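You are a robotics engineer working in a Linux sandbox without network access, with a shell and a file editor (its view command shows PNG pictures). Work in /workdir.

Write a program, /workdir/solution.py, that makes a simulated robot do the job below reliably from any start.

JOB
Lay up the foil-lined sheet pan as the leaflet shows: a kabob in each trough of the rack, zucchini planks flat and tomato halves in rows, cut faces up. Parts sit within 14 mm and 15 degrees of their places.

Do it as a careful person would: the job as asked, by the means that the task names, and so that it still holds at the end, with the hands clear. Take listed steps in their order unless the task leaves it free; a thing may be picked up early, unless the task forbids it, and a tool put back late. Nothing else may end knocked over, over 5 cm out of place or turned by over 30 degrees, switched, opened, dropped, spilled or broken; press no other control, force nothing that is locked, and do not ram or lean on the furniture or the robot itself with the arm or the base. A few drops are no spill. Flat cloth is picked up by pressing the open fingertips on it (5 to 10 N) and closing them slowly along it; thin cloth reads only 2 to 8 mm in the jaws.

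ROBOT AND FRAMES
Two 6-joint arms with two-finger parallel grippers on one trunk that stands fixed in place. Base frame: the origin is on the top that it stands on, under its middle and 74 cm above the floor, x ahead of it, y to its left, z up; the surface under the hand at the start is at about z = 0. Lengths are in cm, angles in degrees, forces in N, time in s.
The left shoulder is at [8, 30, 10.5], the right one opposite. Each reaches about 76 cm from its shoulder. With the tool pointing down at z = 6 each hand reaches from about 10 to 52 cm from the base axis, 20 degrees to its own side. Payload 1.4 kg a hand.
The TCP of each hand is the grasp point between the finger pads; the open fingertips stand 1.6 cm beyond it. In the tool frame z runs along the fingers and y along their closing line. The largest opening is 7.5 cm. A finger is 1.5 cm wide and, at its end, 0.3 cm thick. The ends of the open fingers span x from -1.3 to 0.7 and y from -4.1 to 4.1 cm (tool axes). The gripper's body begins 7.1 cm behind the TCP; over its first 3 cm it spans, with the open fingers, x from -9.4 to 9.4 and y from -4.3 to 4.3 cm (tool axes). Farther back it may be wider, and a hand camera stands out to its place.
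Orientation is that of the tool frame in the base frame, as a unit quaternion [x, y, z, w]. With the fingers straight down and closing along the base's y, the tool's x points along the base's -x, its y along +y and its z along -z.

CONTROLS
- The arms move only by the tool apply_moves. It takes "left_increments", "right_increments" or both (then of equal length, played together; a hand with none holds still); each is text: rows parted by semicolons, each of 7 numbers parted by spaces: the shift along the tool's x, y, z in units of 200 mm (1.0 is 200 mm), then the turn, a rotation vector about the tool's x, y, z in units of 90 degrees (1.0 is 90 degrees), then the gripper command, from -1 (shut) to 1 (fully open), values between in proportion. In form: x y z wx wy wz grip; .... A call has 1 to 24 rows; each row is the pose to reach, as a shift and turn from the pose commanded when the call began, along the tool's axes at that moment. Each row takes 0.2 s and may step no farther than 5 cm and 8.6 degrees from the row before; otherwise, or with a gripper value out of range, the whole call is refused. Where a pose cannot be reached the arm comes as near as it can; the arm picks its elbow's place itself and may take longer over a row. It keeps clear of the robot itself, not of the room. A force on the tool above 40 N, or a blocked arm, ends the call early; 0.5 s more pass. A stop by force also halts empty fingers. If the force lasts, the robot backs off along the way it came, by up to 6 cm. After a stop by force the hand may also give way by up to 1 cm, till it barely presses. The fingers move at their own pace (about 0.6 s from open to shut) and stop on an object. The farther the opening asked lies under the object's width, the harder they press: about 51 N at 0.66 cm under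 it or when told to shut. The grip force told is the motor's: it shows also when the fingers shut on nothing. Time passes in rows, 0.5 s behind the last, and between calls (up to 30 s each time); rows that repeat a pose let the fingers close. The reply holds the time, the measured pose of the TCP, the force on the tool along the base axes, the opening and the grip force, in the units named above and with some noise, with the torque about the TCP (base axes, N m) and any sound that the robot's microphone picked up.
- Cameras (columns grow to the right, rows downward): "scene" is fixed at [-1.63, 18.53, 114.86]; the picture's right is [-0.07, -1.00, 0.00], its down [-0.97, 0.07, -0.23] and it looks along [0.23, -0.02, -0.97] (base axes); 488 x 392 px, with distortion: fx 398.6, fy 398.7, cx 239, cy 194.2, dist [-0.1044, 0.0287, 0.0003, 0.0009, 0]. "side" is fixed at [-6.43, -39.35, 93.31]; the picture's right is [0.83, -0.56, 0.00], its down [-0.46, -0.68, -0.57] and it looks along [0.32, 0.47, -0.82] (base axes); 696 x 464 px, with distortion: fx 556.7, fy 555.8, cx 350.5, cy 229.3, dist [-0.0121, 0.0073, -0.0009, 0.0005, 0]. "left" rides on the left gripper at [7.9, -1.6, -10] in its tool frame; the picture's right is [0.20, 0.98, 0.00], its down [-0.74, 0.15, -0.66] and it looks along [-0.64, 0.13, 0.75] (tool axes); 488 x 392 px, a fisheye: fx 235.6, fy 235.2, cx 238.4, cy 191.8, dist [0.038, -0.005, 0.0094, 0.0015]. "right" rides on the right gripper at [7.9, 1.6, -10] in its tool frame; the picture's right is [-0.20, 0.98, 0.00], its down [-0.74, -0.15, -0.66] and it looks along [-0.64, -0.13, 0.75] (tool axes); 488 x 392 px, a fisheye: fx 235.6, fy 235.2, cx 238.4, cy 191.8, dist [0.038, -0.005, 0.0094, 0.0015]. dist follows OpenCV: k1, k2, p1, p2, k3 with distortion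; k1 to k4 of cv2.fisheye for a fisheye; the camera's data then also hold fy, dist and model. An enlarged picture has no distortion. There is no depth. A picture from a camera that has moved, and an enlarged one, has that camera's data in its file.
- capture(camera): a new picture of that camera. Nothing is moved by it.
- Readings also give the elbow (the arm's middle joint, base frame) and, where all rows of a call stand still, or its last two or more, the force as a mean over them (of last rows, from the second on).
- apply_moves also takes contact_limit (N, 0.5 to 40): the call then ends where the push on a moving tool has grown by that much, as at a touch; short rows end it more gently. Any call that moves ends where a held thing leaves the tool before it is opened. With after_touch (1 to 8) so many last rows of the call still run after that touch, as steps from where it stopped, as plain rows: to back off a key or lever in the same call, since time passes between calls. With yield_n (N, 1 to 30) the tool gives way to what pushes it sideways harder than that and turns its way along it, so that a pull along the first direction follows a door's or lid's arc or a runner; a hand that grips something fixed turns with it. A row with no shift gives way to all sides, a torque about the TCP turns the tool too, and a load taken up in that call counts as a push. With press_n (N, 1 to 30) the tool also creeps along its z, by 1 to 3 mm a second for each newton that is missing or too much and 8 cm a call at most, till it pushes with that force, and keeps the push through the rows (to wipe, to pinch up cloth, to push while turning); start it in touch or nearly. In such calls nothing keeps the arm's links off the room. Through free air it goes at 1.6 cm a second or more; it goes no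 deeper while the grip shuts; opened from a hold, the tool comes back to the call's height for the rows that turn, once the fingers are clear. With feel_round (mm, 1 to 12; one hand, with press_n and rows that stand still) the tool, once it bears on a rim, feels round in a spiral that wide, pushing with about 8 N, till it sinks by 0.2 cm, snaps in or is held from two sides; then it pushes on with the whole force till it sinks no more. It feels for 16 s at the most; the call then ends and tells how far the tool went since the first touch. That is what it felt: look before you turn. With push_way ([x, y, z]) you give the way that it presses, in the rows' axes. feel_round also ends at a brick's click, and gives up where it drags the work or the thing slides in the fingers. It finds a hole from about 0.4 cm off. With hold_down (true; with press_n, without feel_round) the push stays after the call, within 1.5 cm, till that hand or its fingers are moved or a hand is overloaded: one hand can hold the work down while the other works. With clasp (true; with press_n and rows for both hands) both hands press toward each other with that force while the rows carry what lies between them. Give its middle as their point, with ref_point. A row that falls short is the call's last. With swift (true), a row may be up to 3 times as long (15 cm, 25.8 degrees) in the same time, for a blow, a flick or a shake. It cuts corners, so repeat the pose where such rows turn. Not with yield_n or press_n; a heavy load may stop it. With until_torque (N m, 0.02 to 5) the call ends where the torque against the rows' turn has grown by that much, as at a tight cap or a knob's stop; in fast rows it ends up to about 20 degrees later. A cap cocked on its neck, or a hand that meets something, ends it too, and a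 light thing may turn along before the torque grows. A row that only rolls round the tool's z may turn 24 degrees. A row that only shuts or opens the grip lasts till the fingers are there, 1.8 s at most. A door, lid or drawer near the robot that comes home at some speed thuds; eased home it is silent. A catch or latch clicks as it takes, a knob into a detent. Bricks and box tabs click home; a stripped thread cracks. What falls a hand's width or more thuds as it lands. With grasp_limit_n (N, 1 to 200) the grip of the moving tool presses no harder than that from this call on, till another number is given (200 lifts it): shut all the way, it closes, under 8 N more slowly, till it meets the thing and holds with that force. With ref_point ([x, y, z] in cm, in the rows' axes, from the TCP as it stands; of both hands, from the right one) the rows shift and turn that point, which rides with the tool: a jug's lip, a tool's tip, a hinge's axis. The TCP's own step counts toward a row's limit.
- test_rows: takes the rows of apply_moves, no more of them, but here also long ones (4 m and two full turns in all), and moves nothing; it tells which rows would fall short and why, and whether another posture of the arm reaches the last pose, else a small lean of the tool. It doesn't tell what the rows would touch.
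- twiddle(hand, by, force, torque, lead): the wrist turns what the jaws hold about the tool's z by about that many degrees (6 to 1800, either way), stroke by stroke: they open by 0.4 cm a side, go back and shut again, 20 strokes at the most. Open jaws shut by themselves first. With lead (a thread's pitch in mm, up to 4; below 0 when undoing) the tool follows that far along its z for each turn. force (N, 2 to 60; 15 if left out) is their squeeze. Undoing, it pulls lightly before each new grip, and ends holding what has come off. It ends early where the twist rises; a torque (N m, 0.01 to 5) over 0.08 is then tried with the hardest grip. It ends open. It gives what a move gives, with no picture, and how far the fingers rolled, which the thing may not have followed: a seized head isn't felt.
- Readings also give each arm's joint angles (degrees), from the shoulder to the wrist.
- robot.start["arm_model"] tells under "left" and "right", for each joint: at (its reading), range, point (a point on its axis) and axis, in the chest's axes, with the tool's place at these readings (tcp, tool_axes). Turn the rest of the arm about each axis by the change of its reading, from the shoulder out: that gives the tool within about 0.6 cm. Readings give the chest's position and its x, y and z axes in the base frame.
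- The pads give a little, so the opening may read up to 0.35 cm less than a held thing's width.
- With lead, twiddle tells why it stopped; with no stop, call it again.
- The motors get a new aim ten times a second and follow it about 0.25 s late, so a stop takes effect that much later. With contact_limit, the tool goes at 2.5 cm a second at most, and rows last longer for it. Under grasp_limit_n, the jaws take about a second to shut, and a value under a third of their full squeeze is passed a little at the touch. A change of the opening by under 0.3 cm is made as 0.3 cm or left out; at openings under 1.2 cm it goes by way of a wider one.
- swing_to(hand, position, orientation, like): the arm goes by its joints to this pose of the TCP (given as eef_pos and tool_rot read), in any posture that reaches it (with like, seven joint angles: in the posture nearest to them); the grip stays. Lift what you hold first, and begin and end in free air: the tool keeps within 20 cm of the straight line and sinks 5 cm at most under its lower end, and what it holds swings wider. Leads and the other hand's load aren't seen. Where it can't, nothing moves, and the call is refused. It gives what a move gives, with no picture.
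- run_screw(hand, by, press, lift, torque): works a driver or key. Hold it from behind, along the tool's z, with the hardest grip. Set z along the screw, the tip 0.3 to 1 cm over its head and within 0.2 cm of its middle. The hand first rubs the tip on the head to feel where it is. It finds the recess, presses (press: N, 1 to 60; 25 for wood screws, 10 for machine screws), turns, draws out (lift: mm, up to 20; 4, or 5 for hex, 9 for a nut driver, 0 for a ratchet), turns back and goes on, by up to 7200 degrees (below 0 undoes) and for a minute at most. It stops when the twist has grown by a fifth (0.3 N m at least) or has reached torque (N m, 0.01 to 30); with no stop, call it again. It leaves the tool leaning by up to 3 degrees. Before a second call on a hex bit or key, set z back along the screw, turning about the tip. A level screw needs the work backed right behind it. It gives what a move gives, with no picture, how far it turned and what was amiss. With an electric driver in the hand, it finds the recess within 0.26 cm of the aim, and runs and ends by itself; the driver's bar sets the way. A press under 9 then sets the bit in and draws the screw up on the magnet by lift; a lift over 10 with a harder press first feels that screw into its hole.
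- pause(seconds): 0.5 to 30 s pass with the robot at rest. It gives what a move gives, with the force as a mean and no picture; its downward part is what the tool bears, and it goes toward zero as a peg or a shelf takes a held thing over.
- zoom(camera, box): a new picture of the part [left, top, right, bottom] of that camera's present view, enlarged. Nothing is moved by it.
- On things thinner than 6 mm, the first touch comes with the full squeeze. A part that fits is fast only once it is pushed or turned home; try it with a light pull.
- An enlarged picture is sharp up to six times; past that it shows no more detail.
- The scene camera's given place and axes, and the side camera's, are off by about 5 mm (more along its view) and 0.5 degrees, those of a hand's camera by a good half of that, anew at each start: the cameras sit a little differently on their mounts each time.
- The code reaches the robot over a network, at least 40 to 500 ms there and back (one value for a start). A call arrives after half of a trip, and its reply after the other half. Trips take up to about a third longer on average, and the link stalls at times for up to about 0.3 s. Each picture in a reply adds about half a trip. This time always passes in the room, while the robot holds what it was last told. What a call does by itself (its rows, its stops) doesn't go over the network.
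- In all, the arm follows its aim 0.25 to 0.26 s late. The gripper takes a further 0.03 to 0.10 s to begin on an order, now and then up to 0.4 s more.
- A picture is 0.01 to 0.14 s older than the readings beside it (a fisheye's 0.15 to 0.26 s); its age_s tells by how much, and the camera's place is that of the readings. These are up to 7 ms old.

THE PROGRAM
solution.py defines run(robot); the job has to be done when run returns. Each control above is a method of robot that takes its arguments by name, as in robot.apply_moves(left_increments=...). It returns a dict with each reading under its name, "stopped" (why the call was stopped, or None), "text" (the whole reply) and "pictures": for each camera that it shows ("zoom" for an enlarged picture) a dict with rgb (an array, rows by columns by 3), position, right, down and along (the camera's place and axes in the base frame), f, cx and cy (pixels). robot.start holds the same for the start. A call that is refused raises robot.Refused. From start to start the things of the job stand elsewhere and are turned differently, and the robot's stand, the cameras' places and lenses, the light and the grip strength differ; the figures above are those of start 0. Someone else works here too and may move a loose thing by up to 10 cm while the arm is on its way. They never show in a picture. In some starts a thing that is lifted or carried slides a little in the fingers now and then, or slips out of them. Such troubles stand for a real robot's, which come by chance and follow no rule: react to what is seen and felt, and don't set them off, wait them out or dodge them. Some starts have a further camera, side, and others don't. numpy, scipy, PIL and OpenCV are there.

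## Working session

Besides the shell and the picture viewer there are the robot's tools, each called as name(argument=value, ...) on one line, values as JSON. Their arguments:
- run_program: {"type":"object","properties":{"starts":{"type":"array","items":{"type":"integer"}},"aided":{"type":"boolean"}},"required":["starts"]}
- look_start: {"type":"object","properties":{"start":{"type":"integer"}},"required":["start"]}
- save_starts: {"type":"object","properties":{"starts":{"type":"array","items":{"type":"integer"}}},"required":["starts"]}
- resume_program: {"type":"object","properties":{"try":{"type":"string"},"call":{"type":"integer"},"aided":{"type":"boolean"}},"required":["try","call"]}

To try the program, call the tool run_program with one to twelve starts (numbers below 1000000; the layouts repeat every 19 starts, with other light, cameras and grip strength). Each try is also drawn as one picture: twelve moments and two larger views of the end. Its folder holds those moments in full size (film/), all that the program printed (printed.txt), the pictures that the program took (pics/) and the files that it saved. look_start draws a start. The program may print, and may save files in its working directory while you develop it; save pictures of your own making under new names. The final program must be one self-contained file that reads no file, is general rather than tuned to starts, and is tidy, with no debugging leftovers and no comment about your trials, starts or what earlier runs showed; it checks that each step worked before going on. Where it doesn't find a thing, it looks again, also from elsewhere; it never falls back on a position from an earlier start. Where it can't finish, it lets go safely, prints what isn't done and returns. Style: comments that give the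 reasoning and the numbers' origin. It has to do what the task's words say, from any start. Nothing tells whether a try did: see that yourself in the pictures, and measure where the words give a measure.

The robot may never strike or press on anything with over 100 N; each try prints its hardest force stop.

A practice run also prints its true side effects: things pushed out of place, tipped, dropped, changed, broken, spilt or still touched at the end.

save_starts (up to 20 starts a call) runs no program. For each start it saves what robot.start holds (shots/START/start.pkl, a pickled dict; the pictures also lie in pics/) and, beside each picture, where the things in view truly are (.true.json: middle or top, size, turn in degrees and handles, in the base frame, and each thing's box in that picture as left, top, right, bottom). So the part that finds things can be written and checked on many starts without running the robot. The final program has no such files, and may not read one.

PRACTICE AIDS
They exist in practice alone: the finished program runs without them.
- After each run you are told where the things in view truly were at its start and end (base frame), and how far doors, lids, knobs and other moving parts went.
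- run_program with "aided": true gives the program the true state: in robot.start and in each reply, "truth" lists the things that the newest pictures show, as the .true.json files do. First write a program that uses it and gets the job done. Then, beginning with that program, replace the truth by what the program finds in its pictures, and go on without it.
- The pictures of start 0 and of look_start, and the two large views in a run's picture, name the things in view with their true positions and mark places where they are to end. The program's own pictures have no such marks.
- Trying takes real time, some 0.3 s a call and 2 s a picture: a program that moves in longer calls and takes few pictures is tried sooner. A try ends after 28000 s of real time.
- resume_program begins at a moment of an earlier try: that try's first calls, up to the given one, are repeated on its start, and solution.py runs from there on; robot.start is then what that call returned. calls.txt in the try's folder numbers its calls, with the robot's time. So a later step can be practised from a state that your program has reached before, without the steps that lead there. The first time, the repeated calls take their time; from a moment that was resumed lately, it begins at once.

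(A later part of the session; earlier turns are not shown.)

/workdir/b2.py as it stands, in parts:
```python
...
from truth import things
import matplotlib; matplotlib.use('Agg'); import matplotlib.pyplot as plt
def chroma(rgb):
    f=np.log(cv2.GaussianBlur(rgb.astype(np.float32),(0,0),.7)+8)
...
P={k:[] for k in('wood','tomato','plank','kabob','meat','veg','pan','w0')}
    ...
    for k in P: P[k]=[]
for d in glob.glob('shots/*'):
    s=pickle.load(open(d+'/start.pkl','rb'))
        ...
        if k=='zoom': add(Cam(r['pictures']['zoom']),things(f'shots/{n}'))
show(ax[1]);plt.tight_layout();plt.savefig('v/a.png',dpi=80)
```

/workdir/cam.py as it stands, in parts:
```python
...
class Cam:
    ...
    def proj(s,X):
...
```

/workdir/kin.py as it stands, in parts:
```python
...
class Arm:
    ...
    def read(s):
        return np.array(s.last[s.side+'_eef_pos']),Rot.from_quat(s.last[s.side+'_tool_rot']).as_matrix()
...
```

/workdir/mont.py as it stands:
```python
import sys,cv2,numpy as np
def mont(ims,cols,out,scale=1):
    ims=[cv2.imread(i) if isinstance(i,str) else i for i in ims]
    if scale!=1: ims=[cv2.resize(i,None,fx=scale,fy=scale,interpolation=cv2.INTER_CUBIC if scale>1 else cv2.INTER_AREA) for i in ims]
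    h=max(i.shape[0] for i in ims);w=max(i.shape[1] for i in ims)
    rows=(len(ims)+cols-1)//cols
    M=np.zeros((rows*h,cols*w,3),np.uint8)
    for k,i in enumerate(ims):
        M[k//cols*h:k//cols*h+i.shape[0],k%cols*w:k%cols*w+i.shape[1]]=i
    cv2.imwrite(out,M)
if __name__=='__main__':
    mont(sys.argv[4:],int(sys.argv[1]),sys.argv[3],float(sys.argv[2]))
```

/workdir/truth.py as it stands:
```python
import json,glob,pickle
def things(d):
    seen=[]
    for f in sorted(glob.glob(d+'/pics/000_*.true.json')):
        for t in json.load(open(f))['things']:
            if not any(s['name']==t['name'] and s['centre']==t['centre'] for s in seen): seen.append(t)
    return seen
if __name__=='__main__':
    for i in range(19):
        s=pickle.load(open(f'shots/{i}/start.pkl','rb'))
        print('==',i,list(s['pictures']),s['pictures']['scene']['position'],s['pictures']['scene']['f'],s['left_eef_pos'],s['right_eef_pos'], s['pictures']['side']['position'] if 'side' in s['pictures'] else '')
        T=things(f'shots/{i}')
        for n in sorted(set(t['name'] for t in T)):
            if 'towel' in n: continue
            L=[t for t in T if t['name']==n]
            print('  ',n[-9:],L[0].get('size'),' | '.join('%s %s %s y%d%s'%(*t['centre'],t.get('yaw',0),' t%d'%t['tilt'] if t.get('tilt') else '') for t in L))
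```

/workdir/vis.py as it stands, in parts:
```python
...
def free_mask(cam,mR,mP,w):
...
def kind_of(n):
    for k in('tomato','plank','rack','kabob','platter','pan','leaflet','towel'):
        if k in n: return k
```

View /workdir/v/a.png

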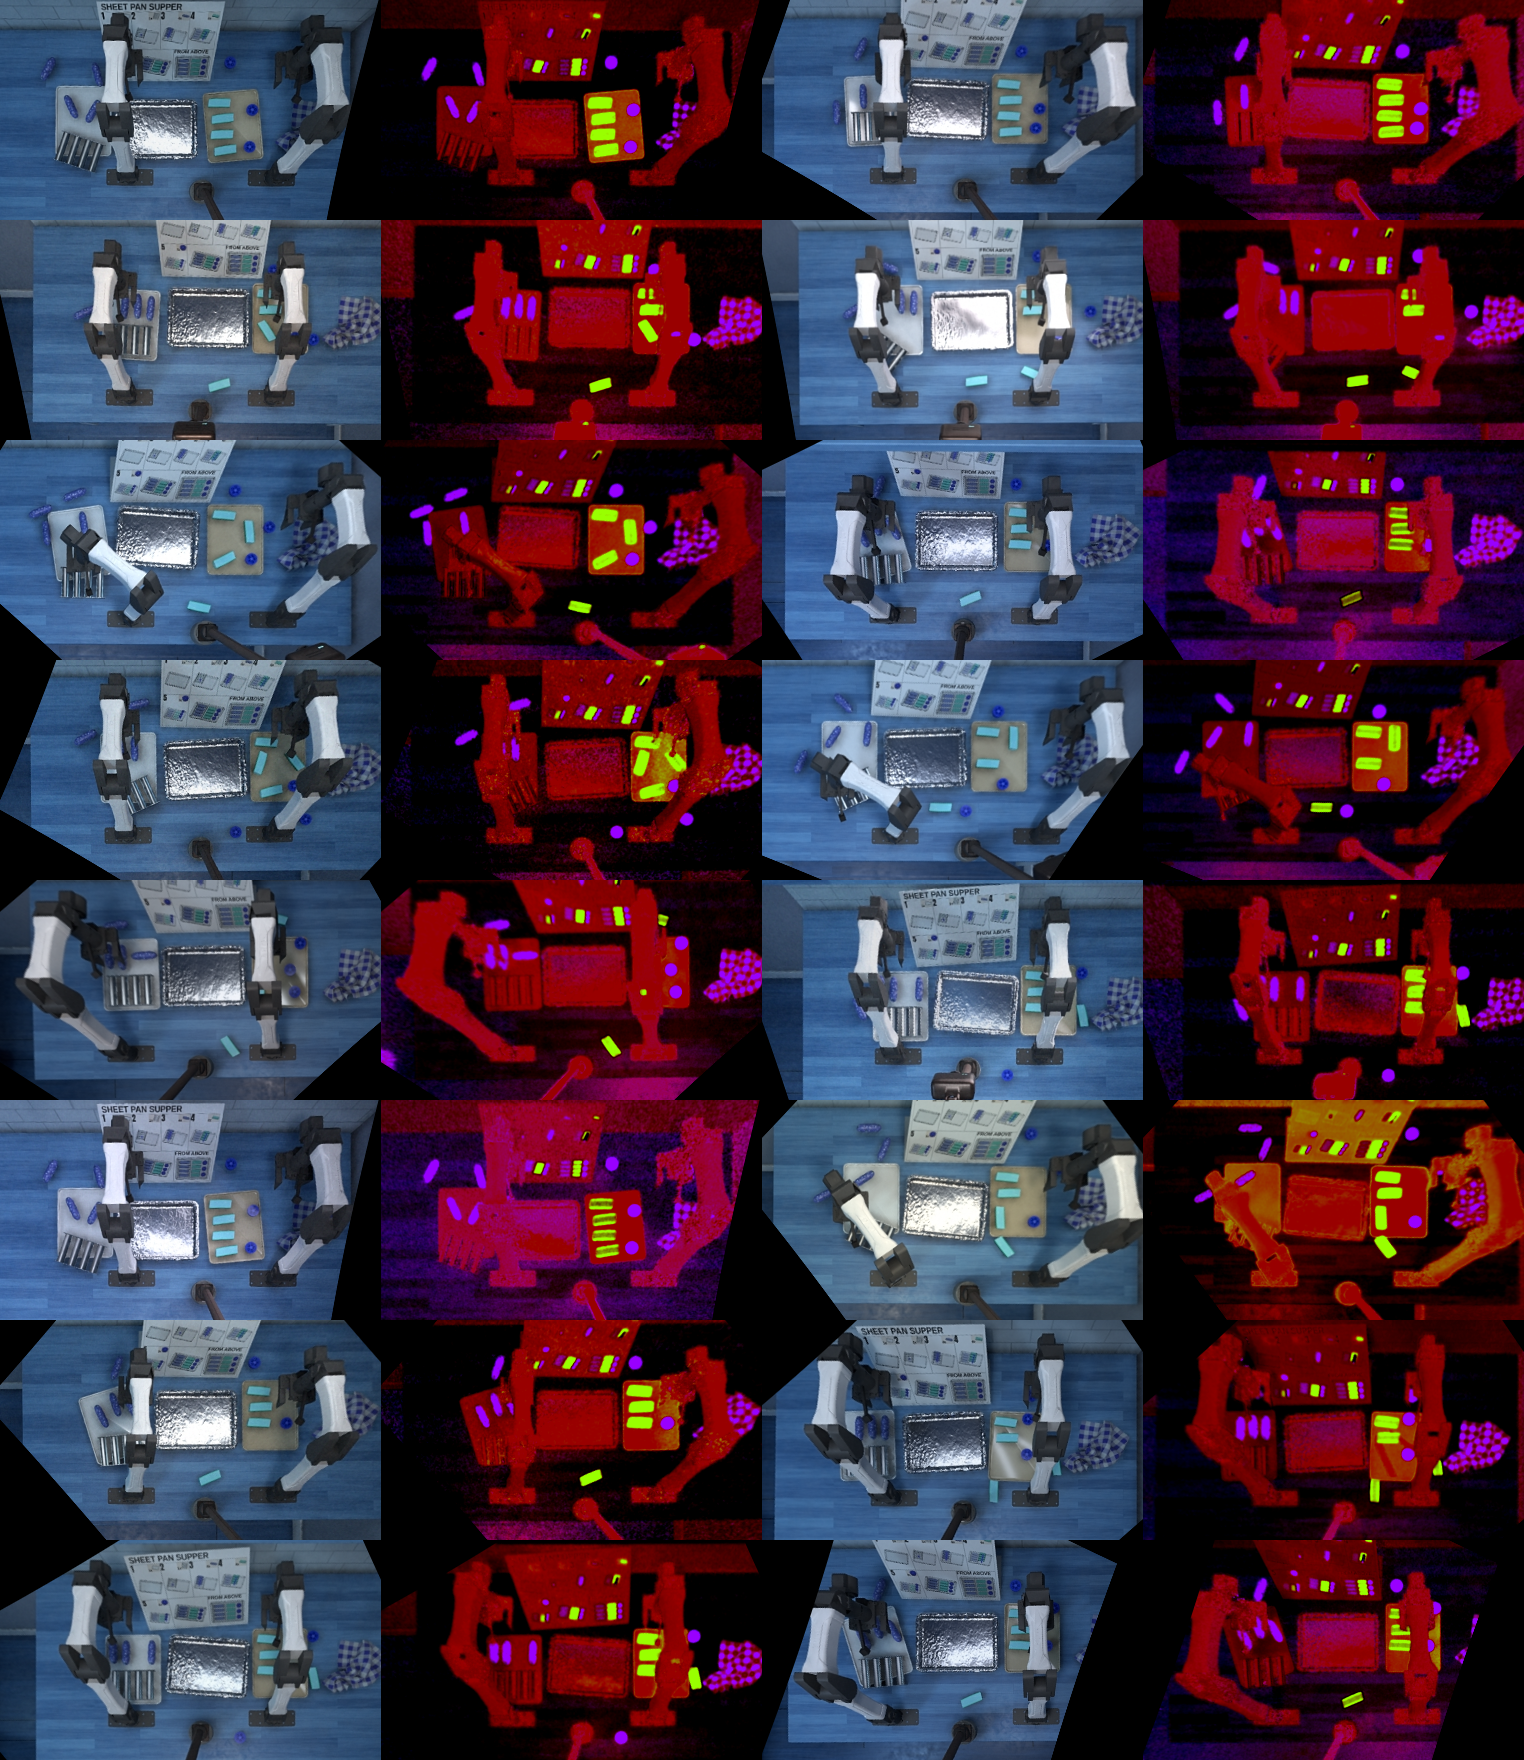

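```bash
cd /workdir && python3 - <<'EOF'
s=open('b2.py').read()
s=s.replace("import matplotlib; matplotlib.use('Agg'); import matplotlib.pyplot as plt\n","")
a=s.index("fig,ax=");b=s.index("for d in glob")
s=s[:a]+'''ax=[np.full((510,600,3),255,np.uint8) for _ in range(2)]
def show(a):
    px=lambda q:(int((q[0]+.8)*300),int((.9-q[1])*300))
    for t in np.arange(-.8,1.3,.2):
        cv2.line(a,px((t,-1)),px((t,1)),(220,)*3 if abs(t)>.01 else (120,)*3);cv2.line(a,px((-1,t)),px((2,t)),(220,)*3 if abs(t)>.01 else (120,)*3)
    for k,col in zip(P,((0,120,200),(0,0,255),(0,170,0),(255,0,255),(150,150,150),(255,0,0),(0,0,0),(255,255,0))):
        for q in np.vstack(P[k]): cv2.circle(a,px(q),1,col,-1)
    for k in P: P[k]=[]
'''+s[b:]
s=s.replace("plt.tight_layout();plt.savefig('v/a.png',dpi=80)","cv2.imwrite('v/b.png',np.hstack(ax))")
open('b2.py','w').write(s)
EOF
python3 b2.py && echo ok
```

```text
ok
```

View /workdir/v/b.png

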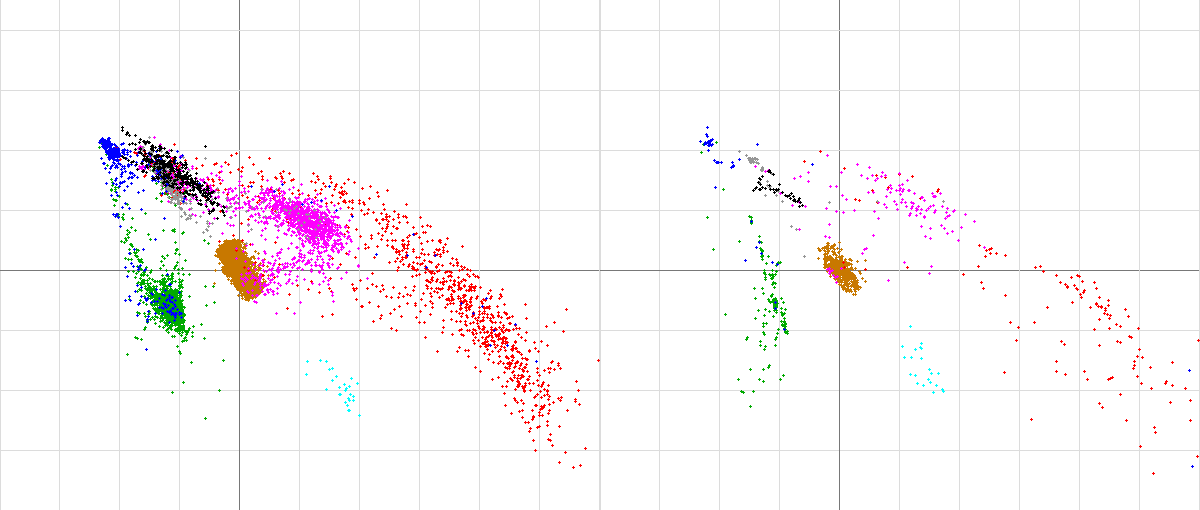

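```bash
cd /workdir && cat > b3.py <<'EOF'
import pickle,glob,os
from vis import *
from truth import things
from mont import mont
for d in sorted(glob.glob('shots/*'),key=lambda s:int(s[6:])):
    s=pickle.load(open(d+'/start.pkl','rb'));c=Cam(s['pictures']['scene'])
    o=[]
    for t in things(d):
        uv=c.proj(t['centre']);m=min(uv[0],uv[1],488-uv[0],392-uv[1])
        if m<35 and kind_of(t['name'])!='towel': o.append((kind_of(t['name']),int(m)))
    if o: print(d,o)
ims=[]
for i,cam in ((0,'scene'),(0,'side'),(19,'side'),(38,'side'),(17,'side'),(11,'side')):
    s=pickle.load(open(f'shots/{i}/start.pkl','rb'));c=Cam(s['pictures'][cam]);im=c.rgb[...,::-1].copy()
    for (x,z),col in (((68,0),(0,255,0)),((58,40),(255,0,255)),((52,30),(0,255,255)),((68,40),(255,255,0))):
        u=c.proj(np.array([[x,y,z] for y in np.arange(-70,90,5.)]))
        for p in u: cv2.circle(im,tuple(int(k) for k in p),1,col,-1)
    print(i,cam,c.P);ims.append(im)
mont(ims,3,'v/a.png',.8)
EOF
python3 b3.py
```

```text
0 scene [ -1.63  18.53 114.86]
0 side [ -6.43 -39.35  93.31]
19 side [-18.05  91.21 124.26]
38 side [-39.58  97.08 107.99]
17 side [-62.07 174.32 131.85]
11 side [-31.85  88.49 158.07]
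```

View /workdir/v/a.png

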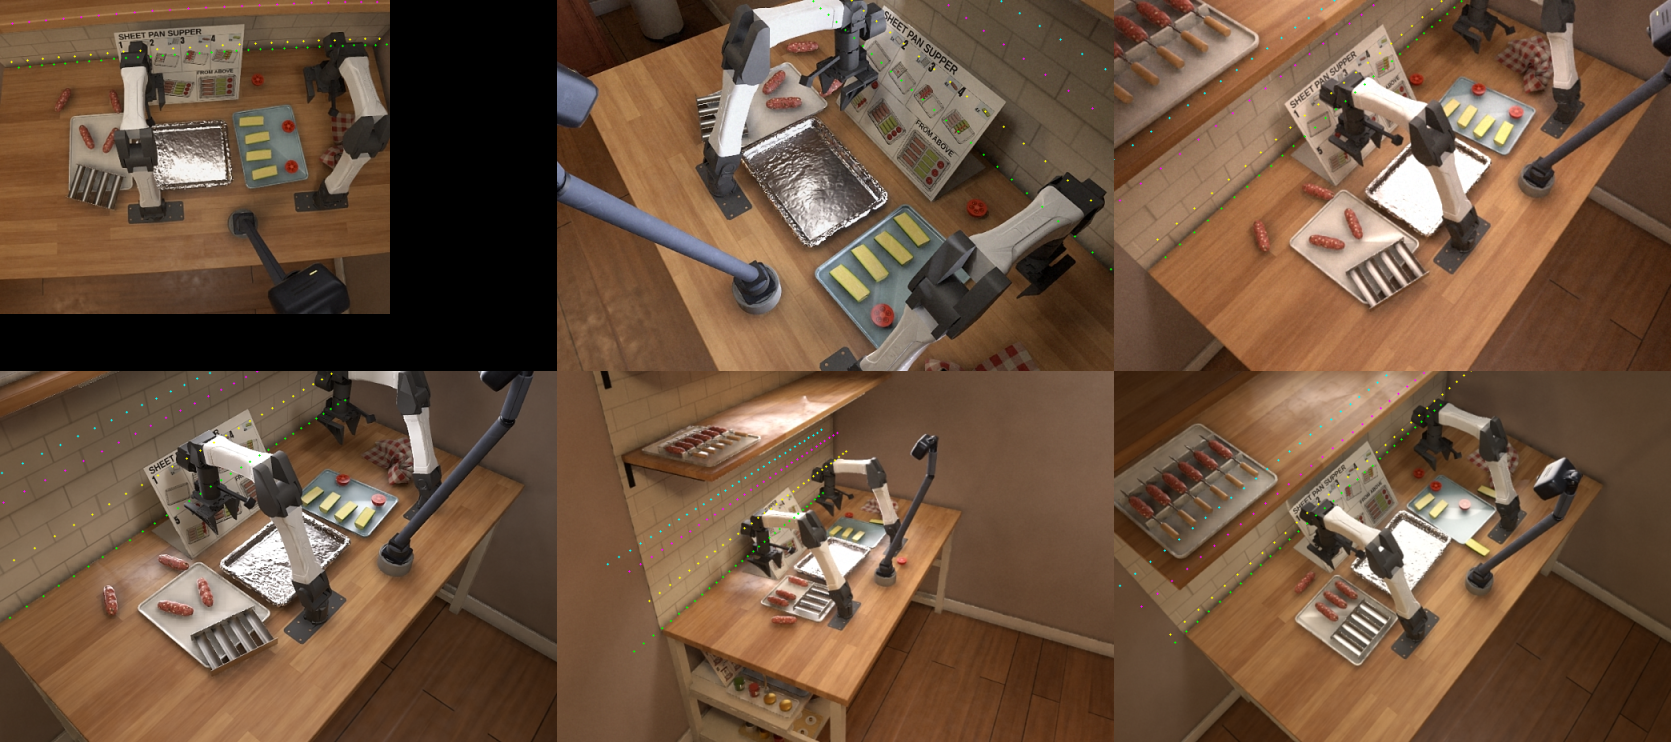

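```bash
cd /workdir
python3 mont.py 3 1.1 v/a.png runs/008_start14/pics/{003_left,004_zoom,008_left,009_zoom,014_left,015_zoom}.png
```

```text
(no output)
```

View /workdir/v/a.png

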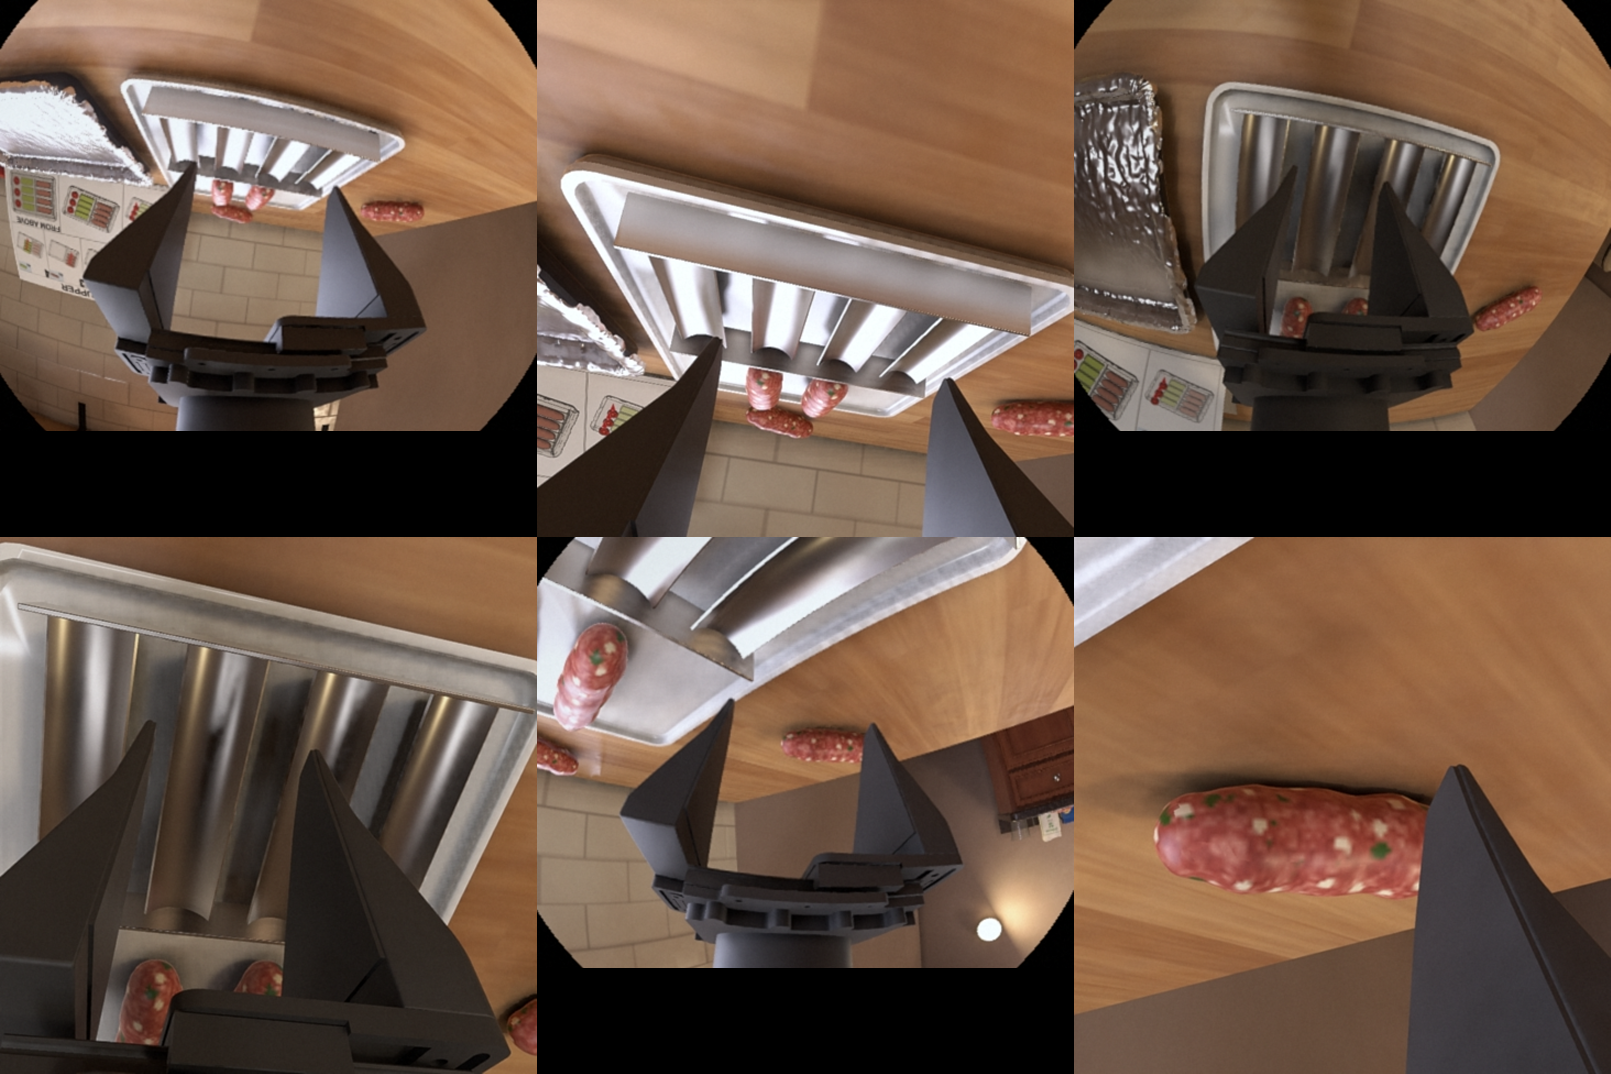

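```bash
cd /workdir && mkdir -p src && cat > src/p0_base.py <<'EOF'
"""Lay up the sheet pan as its leaflet shows: rack, kabobs, zucchini planks, tomato halves.

The work goes in rounds. With both arms parked, the scene camera tells where everything lies; the
first part of the leaflet's order that is not yet in its place is then moved by one hand. A part
that was shifted by someone, slipped or landed badly is simply met again in the next round.

The arms' readings are off by millimetres and degrees, so each hand finds its true pose by fitting
the outlines of the surveyed things to its own picture, and learns its error as it goes.

Lengths are in cm. Angles are in degrees, except in rotation vectors (radians). All places are in
the base frame as the scene camera sees it.
"""
import copy
import itertools

import cv2
import numpy as np
from scipy.spatial.transform import Rotation

# ---------------------------------------------------------------- geometry

UP = np.array([0., 0., 1.])


def turn(vector):
    return Rotation.from_rotvec(np.array(vector, float)).as_matrix()


def turn_vector(R):
    return Rotation.from_matrix(R).as_rotvec()


def about(axis, degrees):
    """Rotation about base axis 0, 1 or 2."""
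    c, s = np.cos(np.radians(degrees)), np.sin(np.radians(degrees))
    i, j = (axis + 1) % 3, (axis + 2) % 3
    R = np.eye(3)
    R[i, i], R[i, j], R[j, i], R[j, j] = c, -s, s, c
    return R


def wrap(degrees, period=360):
    return (degrees + period / 2) % period - period / 2


def heading(vector):
    return np.degrees(np.arctan2(vector[1], vector[0]))


def norm(vectors):
    return np.linalg.norm(vectors, axis=-1)


def grid(*axes):
    return np.array(list(itertools.product(*axes)), float)


def ramp(value, low, high):
    return np.clip((value - low) / (high - low), 0, 1)

EOF
cat > src/p1_things.py <<'EOF'

# ---------------------------------------------------------------- the things

def ring(radius, z):
    a = np.radians(np.arange(0, 360, 15))
    return np.c_[radius * np.cos(a), radius * np.sin(a), np.full(len(a), z)]


def rounded(a, b, radius, z):
    return np.array([[sx * (a - radius + radius * np.cos(t)), sy * (b - radius + radius * np.sin(t)), z]
                     for sx in (1, -1) for sy in (1, -1) for t in np.radians([0, 30, 60, 90])])


# Convex hulls about each thing's middle, as measured in close pictures. x runs along a kabob or a
# plank, and across the short side of the pan and the platters.
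HULL = {
    'tomato': np.vstack([ring(r, 1.15 - d) for d, r in ((0, 2.4), (.7, 2.35), (1.4, 2.), (2., 1.5), (2.3, 1.))]),
    'plank': np.array([[x + .12 * y * s * k, y * s * k, .9 - d] for s in (1, -1)
                       for d, k in ((0, 1), (.6, .97), (1.2, .83), (1.8, .55))
                       for x, y in ((-4.43, 1.75), (0, 1.83), (4.43, 1.75))]),
    'kabob': np.vstack([ring(r, s * x)[:, ::-1] for s in (1, -1)
                        for x, r in ((0, 1.55), (3, 1.5), (4.1, 1.25), (4.8, .8), (5.2, .15))]),
    'rack': grid((-6.2, 6.2), (-9.4, 9.4), (-1.3, 1.3)),
    'platter': np.vstack([rounded(11.5, 14.5, 1.8, .6), rounded(11.5, 14.5, 1.8, .4), rounded(10.7, 13.7, 1.5, -.6)]),
    'pan': np.vstack([rounded(12.3, 17.2, 1.8, 1.), rounded(12.3, 17.2, 1.8, .5), rounded(10.5, 15.3, 1.5, -1.2)]),
    # A folded card, about the middle of its front foot; x points to the wall behind it.
    'leaflet': np.array([[x, y, z] for x, z in ((0, 0), (15.3, 26.5), (19.3, 0)) for y in (-21, 21)]),
}
HALF_HEIGHT = {kind: -points[:, 2].min() for kind, points in HULL.items()}
COLOUR = {'tomato': 'red', 'kabob': 'red', 'plank': 'green', 'rack': 'sharp',
          'pan': 'pale', 'platter': 'pale', 'leaflet': 'pale'}
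FOOD = ('kabob', 'plank', 'tomato')

# The rack is four open half-pipes along its x between two end plates.
ROWS = np.array([7.14, 2.38, -2.38, -7.14])
RIM_HALF, RIM_Z = 1.5, .3
RACK_EDGES = ([([-5.4, y + s * RIM_HALF, RIM_Z], [5.4, y + s * RIM_HALF, RIM_Z]) for y in ROWS for s in (1, -1)]
              + [([s * 6.15, -9, 1.3], [s * 6.15, 9, 1.3]) for s in (1, -1)])


class Thing:
    def __init__(self, kind, p, R):
        self.kind, self.p, self.R = kind, np.array(p, float), R

    @property
    def yaw(self):
        return heading(self.R[:, 0])

    def hull(self):
        return HULL[self.kind] @ self.R.T + self.p

    def local(self, points):
        return (points - self.p) @ self.R

    def moved(self, motion, pivot):
        """The thing after a shift (motion[:3]) and a turn (motion[3:]) about the pivot."""
        Q = turn(motion[3:])
        return Thing(self.kind, pivot + motion[:3] + Q @ (self.p - pivot), Q @ self.R)

    def outline(self, eye):
        """Points on the edges that show from the eye, and the edges' directions, anticlockwise."""
        if self.kind == 'rack':
            ends = np.array(RACK_EDGES) @ self.R.T + self.p
            a, b = ends[:, :1], ends[:, 1:]
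            points = a + (b - a) * np.linspace(0, 1, 10)[:, None]
            along = np.broadcast_to((b - a) / norm(b - a)[..., None], points.shape)
            return points.reshape(-1, 3), along.reshape(-1, 3)
        corners = self.hull()
        if self.kind in FOOD:
            view, step = (self.p - eye) / norm(self.p - eye), .5
        else:
            view, step = -UP, 1.2
        u = np.cross(view, [.31, .72, .62])             # any direction that is not a line of sight
        u /= norm(u)
        rays = corners - eye
        flat = np.c_[rays @ u, rays @ np.cross(u, view)] / np.maximum(rays @ view, .4)[:, None]
        loop = corners[cv2.convexHull(flat.astype(np.float32), returnPoints=False)[:, 0]]
        loop = np.vstack([loop, loop[:1]])
        s = np.r_[0, np.cumsum(norm(np.diff(loop, axis=0)))]
        t = np.arange(step / 2, s[-1], step)
        behind, points, ahead = (np.stack([np.interp((t + d) % s[-1], s, loop[:, i]) for i in range(3)], 1)
                                 for d in (-.15, 0, .15))
        along = (ahead - behind) / norm(ahead - behind)[:, None]
        if self.kind == 'leaflet':                      # higher up, the pale wall is behind it
            return points[points[:, 2] < 5], along[points[:, 2] < 5]
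        return points, along

EOF
cat > src/p2_view.py <<'EOF'

# ---------------------------------------------------------------- pictures

def sample(image, uv):
    flat = uv.reshape(-1, uv.shape[-2], 2).astype(np.float32)
    return cv2.remap(image, flat[..., 0], flat[..., 1], cv2.INTER_LINEAR, borderValue=0).reshape(uv.shape[:-1])


def colour_maps(rgb):
    """How red, how green and how pale (not wood) each pixel is, from 0 to 1.

    In logarithms of colour ratios, brightness drops out and a colour cast is a mere shift. Wood
    and all grey things lie on one line there, and most of any picture is one or the other, so the
    picture itself tells the shift. Meat lies 0.28 to one side of that line, tomato more, zucchini
    0.26 to the other side; grey lies 0.45 along it from wood, and the blue platter 0.6.
    """
    smooth = cv2.GaussianBlur(rgb.astype(np.float32), (0, 0), .7)
    log = np.log(smooth + 8)
    u, v = log[..., 0] - log[..., 1], log[..., 2] - log[..., 1]
    across, along = .8 * u + .6 * v, .8 * v - .6 * u
    lit = (smooth.max(2) > 40) & (smooth.max(2) < 245)
    wood = lit & (along < -.3) & (np.abs(across) < .15)
    if wood.mean() > .03:
        across, along = across - np.median(across[wood]), along - np.median(along[wood])
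    else:
        across, along = across - np.median(across[lit]), along + .53
    return {'red': ramp(across, .07, .22),
            'green': ramp(-across - .25 * np.maximum(along - .15, 0), .05, .2),
            'pale': ramp(along, .08, .26),
            'across': across, 'along': along,
            'light': np.log(rgb.astype(np.float32).mean(2) + 30)}


class View:
    """A picture with its camera: a zoom (no distortion), a fixed camera or a hand's fisheye."""

    def __init__(self, picture):
        self.rgb = picture['rgb']
        self.P = np.array(picture['position'], float)
        u, _, v = np.linalg.svd(np.array([picture['right'], picture['down'], picture['along']], float).T)
        self.R = u @ v
        self.f = np.array([picture['f'], picture.get('fy', picture['f'])])
        self.c = np.array([picture['cx'], picture['cy']])
        self.fisheye = picture.get('model') == 'fisheye'
        self.dist = picture.get('dist')
        self.maps = colour_maps(self.rgb)
        self.free = np.ones(self.rgb.shape[:2], np.float32)     # 0 where the hand itself is in the way

    def placed(self, P, R):
        view = copy.copy(self)
        view.P, view.R = P, R
        return view

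    def project(self, points):
        q = (points - self.P) @ self.R
        k = self.dist
        if self.fisheye:
            r = norm(q[..., :2]) + 1e-9
            t = np.arctan2(r, q[..., 2])
            m = q[..., :2] * (t * np.polyval([*k[3::-1], 1], t * t) / r)[..., None]
        else:
            m = q[..., :2] / np.maximum(q[..., 2:], 1e-3)
            if k is not None:                           # the tangential terms are under 0.2 px
                m = m * np.polyval([k[4], k[1], k[0], 1], np.minimum((m * m).sum(-1), 1))[..., None]
        return m * self.f + self.c

    def paint(self, points):
        """Mask of the convex hull of the points."""
        mask = np.zeros(self.free.shape, np.uint8)
        cv2.fillConvexPoly(mask, cv2.convexHull(np.round(self.project(points)).astype(np.int32)), 1)
        return mask

    def edges(self, colour, points, along, reach):
        """Looks across each outline point for its edge, about `reach` pixels to either side.

        Returns the outward normals, the edges' offsets in pixels, a belief from 0 to 1 in each,
        and which points can be seen at all.
        """
        uv = self.project(points)
        tangent = self.project(points + .05 * along) - uv
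        tangent /= norm(tangent)[:, None] + 1e-9
        normal = np.c_[-tangent[:, 1], tangent[:, 0]]
        half, k = int(2.5 * reach) + 2, max(2, int(reach / 2))
        line = uv[:, None] + (np.arange(-half - k, half + k) + .5)[:, None] * normal[:, None]
        hidden = sample(self.free, line) < .99
        if colour == 'sharp':
            # Bare metal has no colour of its own: take any sudden change of brightness that
            # keeps on along the line, which the foil's crinkles do not.
            light = np.mean([sample(self.maps['light'], line + d * tangent[:, None]) for d in range(-6, 7, 2)], 0)
            change = np.abs(np.diff(light, axis=1))
            change = cv2.GaussianBlur(change, (3, 1), .8) - cv2.blur(change, (9, 1))
            step = ramp(change[:, k - 1:1 - k], 0, .06)
        else:
            total = np.cumsum(np.pad(sample(self.maps[colour], line), ((0, 0), (1, 0))), 1)
            step = np.maximum(2 * total[:, k:-k] - total[:, :-2 * k] - total[:, 2 * k:], 0) / k
        blocked = np.cumsum(np.pad(hidden, ((0, 0), (1, 0))), 1)
        strength = (step * (blocked[:, 2 * k:] == blocked[:, :-2 * k])) ** 3
        offsets = np.arange(-half, half + 1)
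        rated = strength * np.exp(-.5 * (offsets / reach) ** 2)
        peak = strength * (np.abs(offsets - offsets[rated.argmax(1)][:, None]) <= k)
        offset = (peak * offsets).sum(1) / (peak.sum(1) + 1e-9)
        best = rated.max(1)
        return normal, offset, best / (best + .03), ~hidden[:, half + k - 2:half + k + 2].any(1)

    def support(self, thing):
        """The share of the thing's visible outline that has an edge, and the share that is visible."""
        points, along = thing.outline(self.P)
        _, offset, belief, seen = self.edges(COLOUR[thing.kind], points, along, 2)
        return (belief * np.exp(-.5 * (offset / 2) ** 2))[seen].sum() / max(seen.sum(), 1), seen.mean()


def fit(view, things, pivot, cov, reaches, start=None):
    """The rigid motion of the things about the pivot that lays their outlines on the picture's edges.

    cov is what is known of the motion beforehand. The search narrows over `reaches` (pixels).
    Returns the motion, the information that the picture gave on it, and a score for comparing fits.
    """
    motion = np.zeros(6) if start is None else start
    prior = np.linalg.inv(cov)
    for reach in reaches:
        rows, offsets, weights, score = [], [], [], 0
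        for thing in things:
            colour = COLOUR[thing.kind]
            points, along = thing.moved(motion, pivot).outline(view.P)
            normal, offset, belief, seen = view.edges(colour, points, along, reach)
            uv = view.project(points)
            slope = np.stack([((view.project(points + .01 * d) - uv) * normal).sum(1) / .01 for d in np.eye(3)], 1)
            # Outlines are known to about 0.1 cm (food, rack) or 0.2 cm (foil, platters), and
            # neighbouring points share their errors, so each counts as a quarter.
            noise = np.hypot(max(1, reach / 2), norm(slope) * (.15 if colour == 'pale' else .06))
            rows.append(np.c_[slope, np.cross(points - pivot - motion[:3], slope)] / noise[:, None])
            offsets.append(offset / noise)
            weights.append(belief * seen / 4)
            score += ((belief * np.exp(-.5 * (offset / noise / 1.3) ** 2) - .3) * seen).sum()
        J, offsets, weights = np.vstack(rows), np.concatenate(offsets), np.concatenate(weights)
        step = np.zeros(6)
        for _ in range(4):                              # reweighting lets false edges drop out
            w = weights / (1 + (offsets - J @ step) ** 2)
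            information = J.T @ (J * w[:, None])
            step = np.linalg.solve(information + prior, J.T @ (w * offsets) - prior @ motion)
        motion = motion + step
    return motion, information, score - motion @ prior @ motion


def spread(shift, degrees):
    """Covariance of a motion from its standard deviations."""
    return np.diag(np.r_[np.ones(3) * shift, np.radians(np.ones(3) * degrees)] ** 2)


def best_fit(view, things, pivot, cov, tries):
    """fit, begun from several guesses so that a neighbouring edge does not catch it."""
    guesses = np.random.default_rng(0).multivariate_normal(np.zeros(6), cov * .7, tries)
    guesses[0] = 0
    wide = np.sqrt(cov[:3, :3].trace() / 3) * view.f[0] / norm(pivot - view.P)
    reaches = np.geomspace(np.clip(1.3 * wide, 4, 14), 2.5, 5)
    rough = max((fit(view, things, pivot, cov, reaches, guess) for guess in guesses), key=lambda result: result[2])
    return fit(view, things, pivot, cov, (2, 2, 1.5), rough[0])

EOF
cat > build.py <<'EOF'
import glob,sys
parts=sorted(glob.glob('/workdir/src/p*.py'))
src=''.join(open(p).read() for p in parts)
open('/workdir/lib.py','w').write(src)
if len(sys.argv)>1:
    extra=''.join('\n'+open(a).read() for a in sys.argv[1:] if a!='final')
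    open('/workdir/solution.py','w').write(src+extra)
EOF
cat > dev.py <<'EOF'
import pickle,glob,os,time
import lib
from lib import *
from mont import mont
np.set_printoptions(suppress=True,linewidth=170,precision=2)
def kind_of(n):
    for k in('tomato','plank','rack','kabob','platter','pan','leaflet','towel'):
        if k in n: return k
def true_things(T):
    out=[]
    for t in T:
        k=kind_of(t['name'])
        if k in(None,'towel'): continue
        R=about(2,t['yaw']);p=np.array(t['centre'],float)
        if k=='leaflet': R=about(2,t['yaw']+90);p=p-9*R[:,0];p[2]=0
        out.append(Thing(k,p,R))
    return out
def draw(view,things,im=None,col=(255,0,255)):
    im=view.rgb[...,::-1].copy() if im is None else im
    for t in things:
        for u in view.project(t.outline(view.P)[0]):
            if abs(u).max()<3000: cv2.circle(im,(int(u[0]*8),int(u[1]*8)),5,col,-1,cv2.LINE_AA,3)
    return im
EOF
python3 build.py && cat > c1.py <<'EOF'
from dev import *
from truth import things
import vis
from cam import Cam
ims=[];V=[]
for n in(14,2,6):
    W=true_things(things(f'shots/{n}'))
    for k,r in pickle.load(open(f'runs/006_start{n}/log.pkl','rb')):
        if k!='left': continue
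        v=View(r['pictures'][k]);p=np.array(r[k+'_eef_pos']);R=Rotation.from_quat(r[k+'_tool_rot']).as_matrix()
        c=Cam(r['pictures'][k]);v.free=vis.free_mask(c,R.T@c.R,R.T@(c.P-p),7.5).astype(np.float32)
        t=time.time();x,H,sc=best_fit(v,[t for t in W if t.kind not in('rack','leaflet')],p,spread(.6,3),6)
        Q=turn(x[3:]);v=v.placed(p+Q.T@(v.P-p-x[:3]),Q.T@v.R)
        rack=[t for t in W if t.kind=='rack'][0]
        if v.support(rack)[1]>.7 and norm(rack.p-v.P)<25: V.append((n,v,rack));ims.append(draw(v,W))
        print(n,x*[1,1,1,57,57,57],round(sc),round(time.time()-t,2))
pickle.dump(V,open('rackviews.pkl','wb'))
mont(ims[:12],4,'v/a.png',.85)
EOF
python3 c1.py | head -18
```

```text
14 [-0.08  0.35  0.45 -1.48 -0.72 -2.31] 82 0.31
14 [ 0.12  0.4   0.47 -1.13  0.47 -2.02] 72 0.3
14 [-0.02  0.4   0.36 -1.15 -0.1  -2.07] 66 0.3
14 [-0.15  0.14  0.5  -0.77 -1.03 -1.21] 47 0.3
14 [-0.17  0.24  0.46 -0.1  -1.89 -2.05] 66 0.3
14 [-0.18  0.43  0.78  0.9  -1.44 -2.61] 83 0.28
14 [-0.32 -0.48  0.1  -1.27 -0.15 -1.77] 62 0.28
14 [-0.18  0.26  0.13 -0.86 -1.59 -1.54] 164 0.28
14 [ 0.02  0.29  0.21 -1.5  -0.87 -1.71] 112 0.26
14 [ 0.11  0.36  0.45 -0.16 -1.52 -2.53] 71 0.26
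14 [ 0.36 -0.02  0.34  1.96 -1.62 -2.46] 23 0.26
14 [ 0.01 -0.4  -0.03 -2.93 -0.28 -2.62] 39 0.26
14 [-0.14 -0.48  0.42 -1.77 -1.03 -1.71] 36 0.26
14 [-0.22 -0.51 -0.   -3.11 -0.39 -2.77] 33 0.26
14 [-0.37 -0.39  0.39 -2.45 -1.13 -2.19] 113 0.26
2 [ 0.22 -0.06  0.41  2.78  3.49 -0.74] 81 0.27
2 [ 0.23 -0.22  0.04  2.78  2.85 -0.52] 39 0.27
2 [ 0.07 -0.14  0.32  2.87  3.25 -0.26] 16 0.27
```

View /workdir/v/a.png

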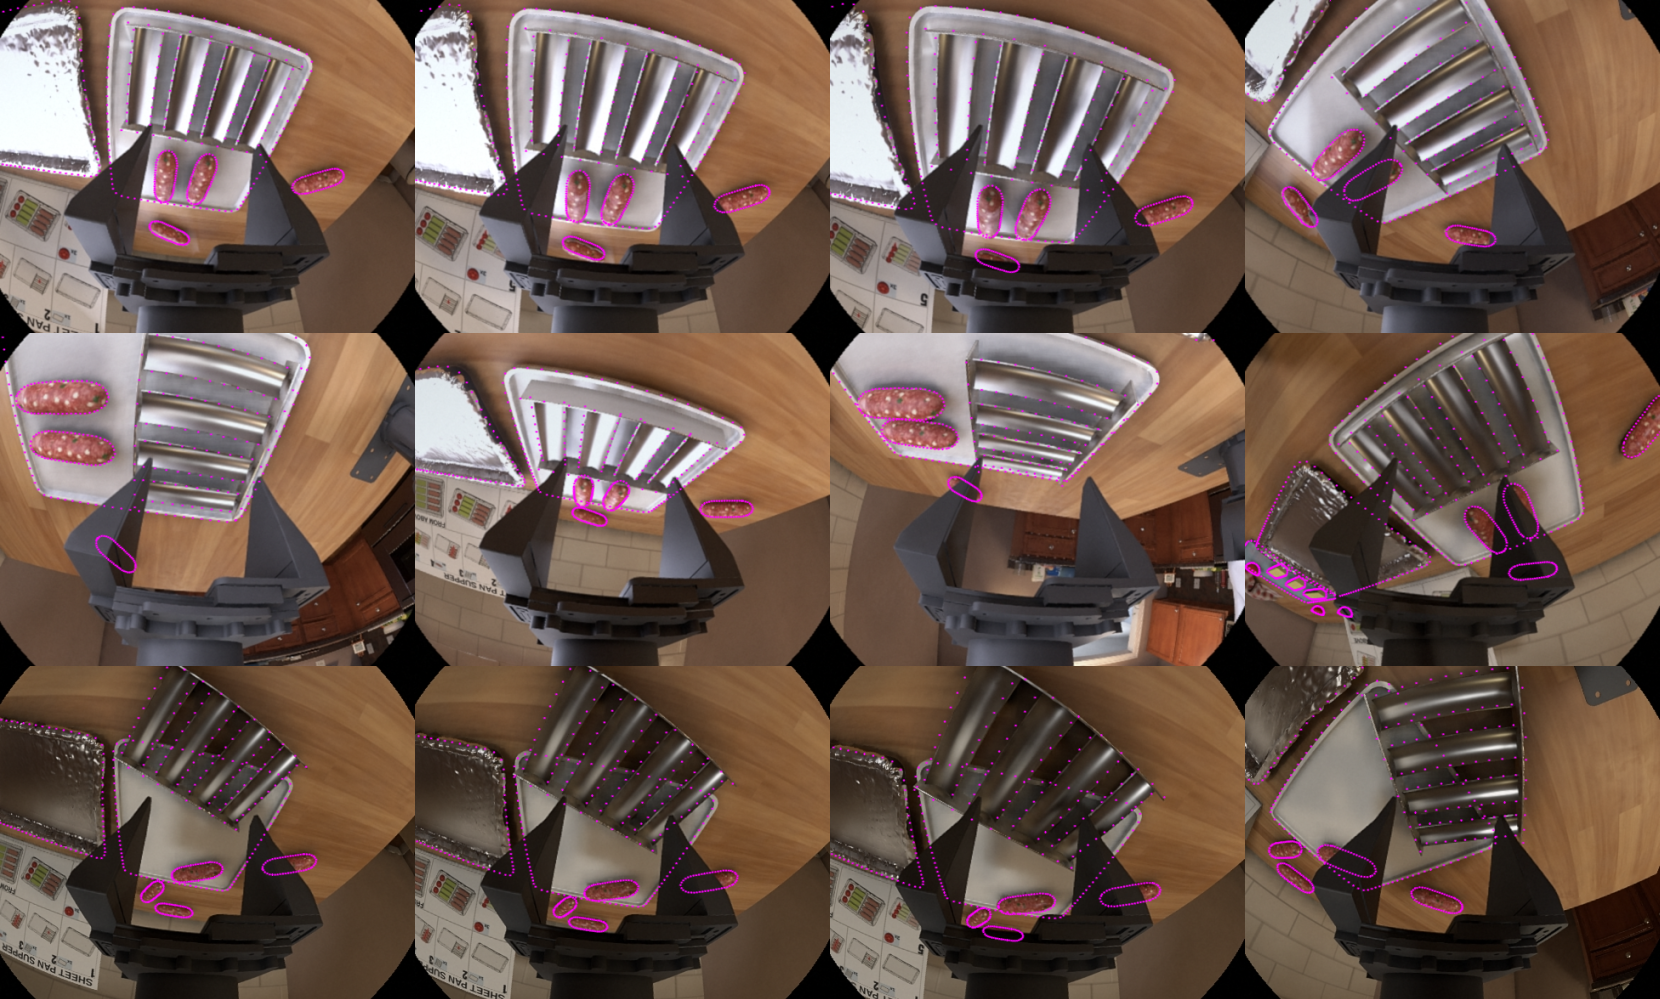

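```bash
cd /workdir && cat > c2.py <<'EOF'
from dev import *
V=[x for x in pickle.load(open('rackviews.pkl','rb')) if x[0]!=2]
def sc(h,z,pitch,px=6.15,pz=1.3):
    lib.RACK_EDGES[:]=([([-5.4, y*pitch + s * h, z], [5.4, y*pitch + s * h, z]) for y in (1.5,.5,-.5,-1.5) for s in (1, -1)]+ [([s * px, -9, pz], [s * px, 9, pz]) for s in (1, -1)])
    return np.mean([fit(v,[r],r.p,spread(.06,.2),(2,1.5))[2] for n,v,r in V])
for pitch in(4.65,4.7,4.76,4.82):
    print(pitch)
    for h in(1.3,1.4,1.5,1.6): print('  ',h,np.array([sc(h,z,pitch) for z in np.arange(-.6,1,.2)]))
for px in(6,6.1,6.2): print(px,np.array([sc(1.5,0,4.76,px,pz) for pz in(1,1.15,1.3,1.45)]))
EOF
python3 c2.py
```

```text
4.65
   1.3 [ 6.28  7.81 11.42 15.46 19.46 23.51 25.01 23.71]
   1.4 [ 5.11  7.32 12.36 21.48 29.99 35.9  34.83 28.72]
   1.5 [ 3.97  6.31 11.67 21.34 29.14 31.85 28.2  22.  ]
   1.6 [ 4.08  5.87  9.37 14.62 17.5  16.16 12.58 10.58]
4.7
   1.3 [ 6.96  8.53 12.11 16.04 20.01 23.89 23.92 20.69]
   1.4 [ 7.11 10.37 17.4  26.94 34.41 36.63 31.85 23.38]
   1.5 [ 6.67 10.56 17.84 28.31 34.45 33.54 27.05 18.86]
   1.6 [ 5.94  8.78 13.1  18.39 19.19 16.19 12.74 10.23]
4.76
   1.3 [ 7.52  9.02 12.36 16.38 19.91 22.31 20.81 15.68]
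   1.4 [ 9.54 14.12 22.14 30.42 34.78 32.42 25.52 17.01]
   1.5 [10.92 16.7  25.94 34.13 35.5  30.71 21.94 14.16]
   1.6 [ 9.27 13.14 17.94 21.56 20.21 16.22 12.21  9.05]
4.82
   1.3 [ 8.08 10.27 13.83 17.08 19.55 19.7  16.56 11.48]
   1.4 [12.11 17.48 24.67 29.91 30.   25.26 17.98 11.8 ]
   1.5 [15.27 23.14 31.33 34.3  31.13 24.18 15.99 10.22]
   1.6 [13.09 17.43 21.26 22.21 19.06 14.76 10.33  7.18]
6 [33.13 35.03 36.01 35.85]
6.1 [32.83 34.34 35.01 34.63]
6.2 [32.69 33.36 33.33 32.33]
```

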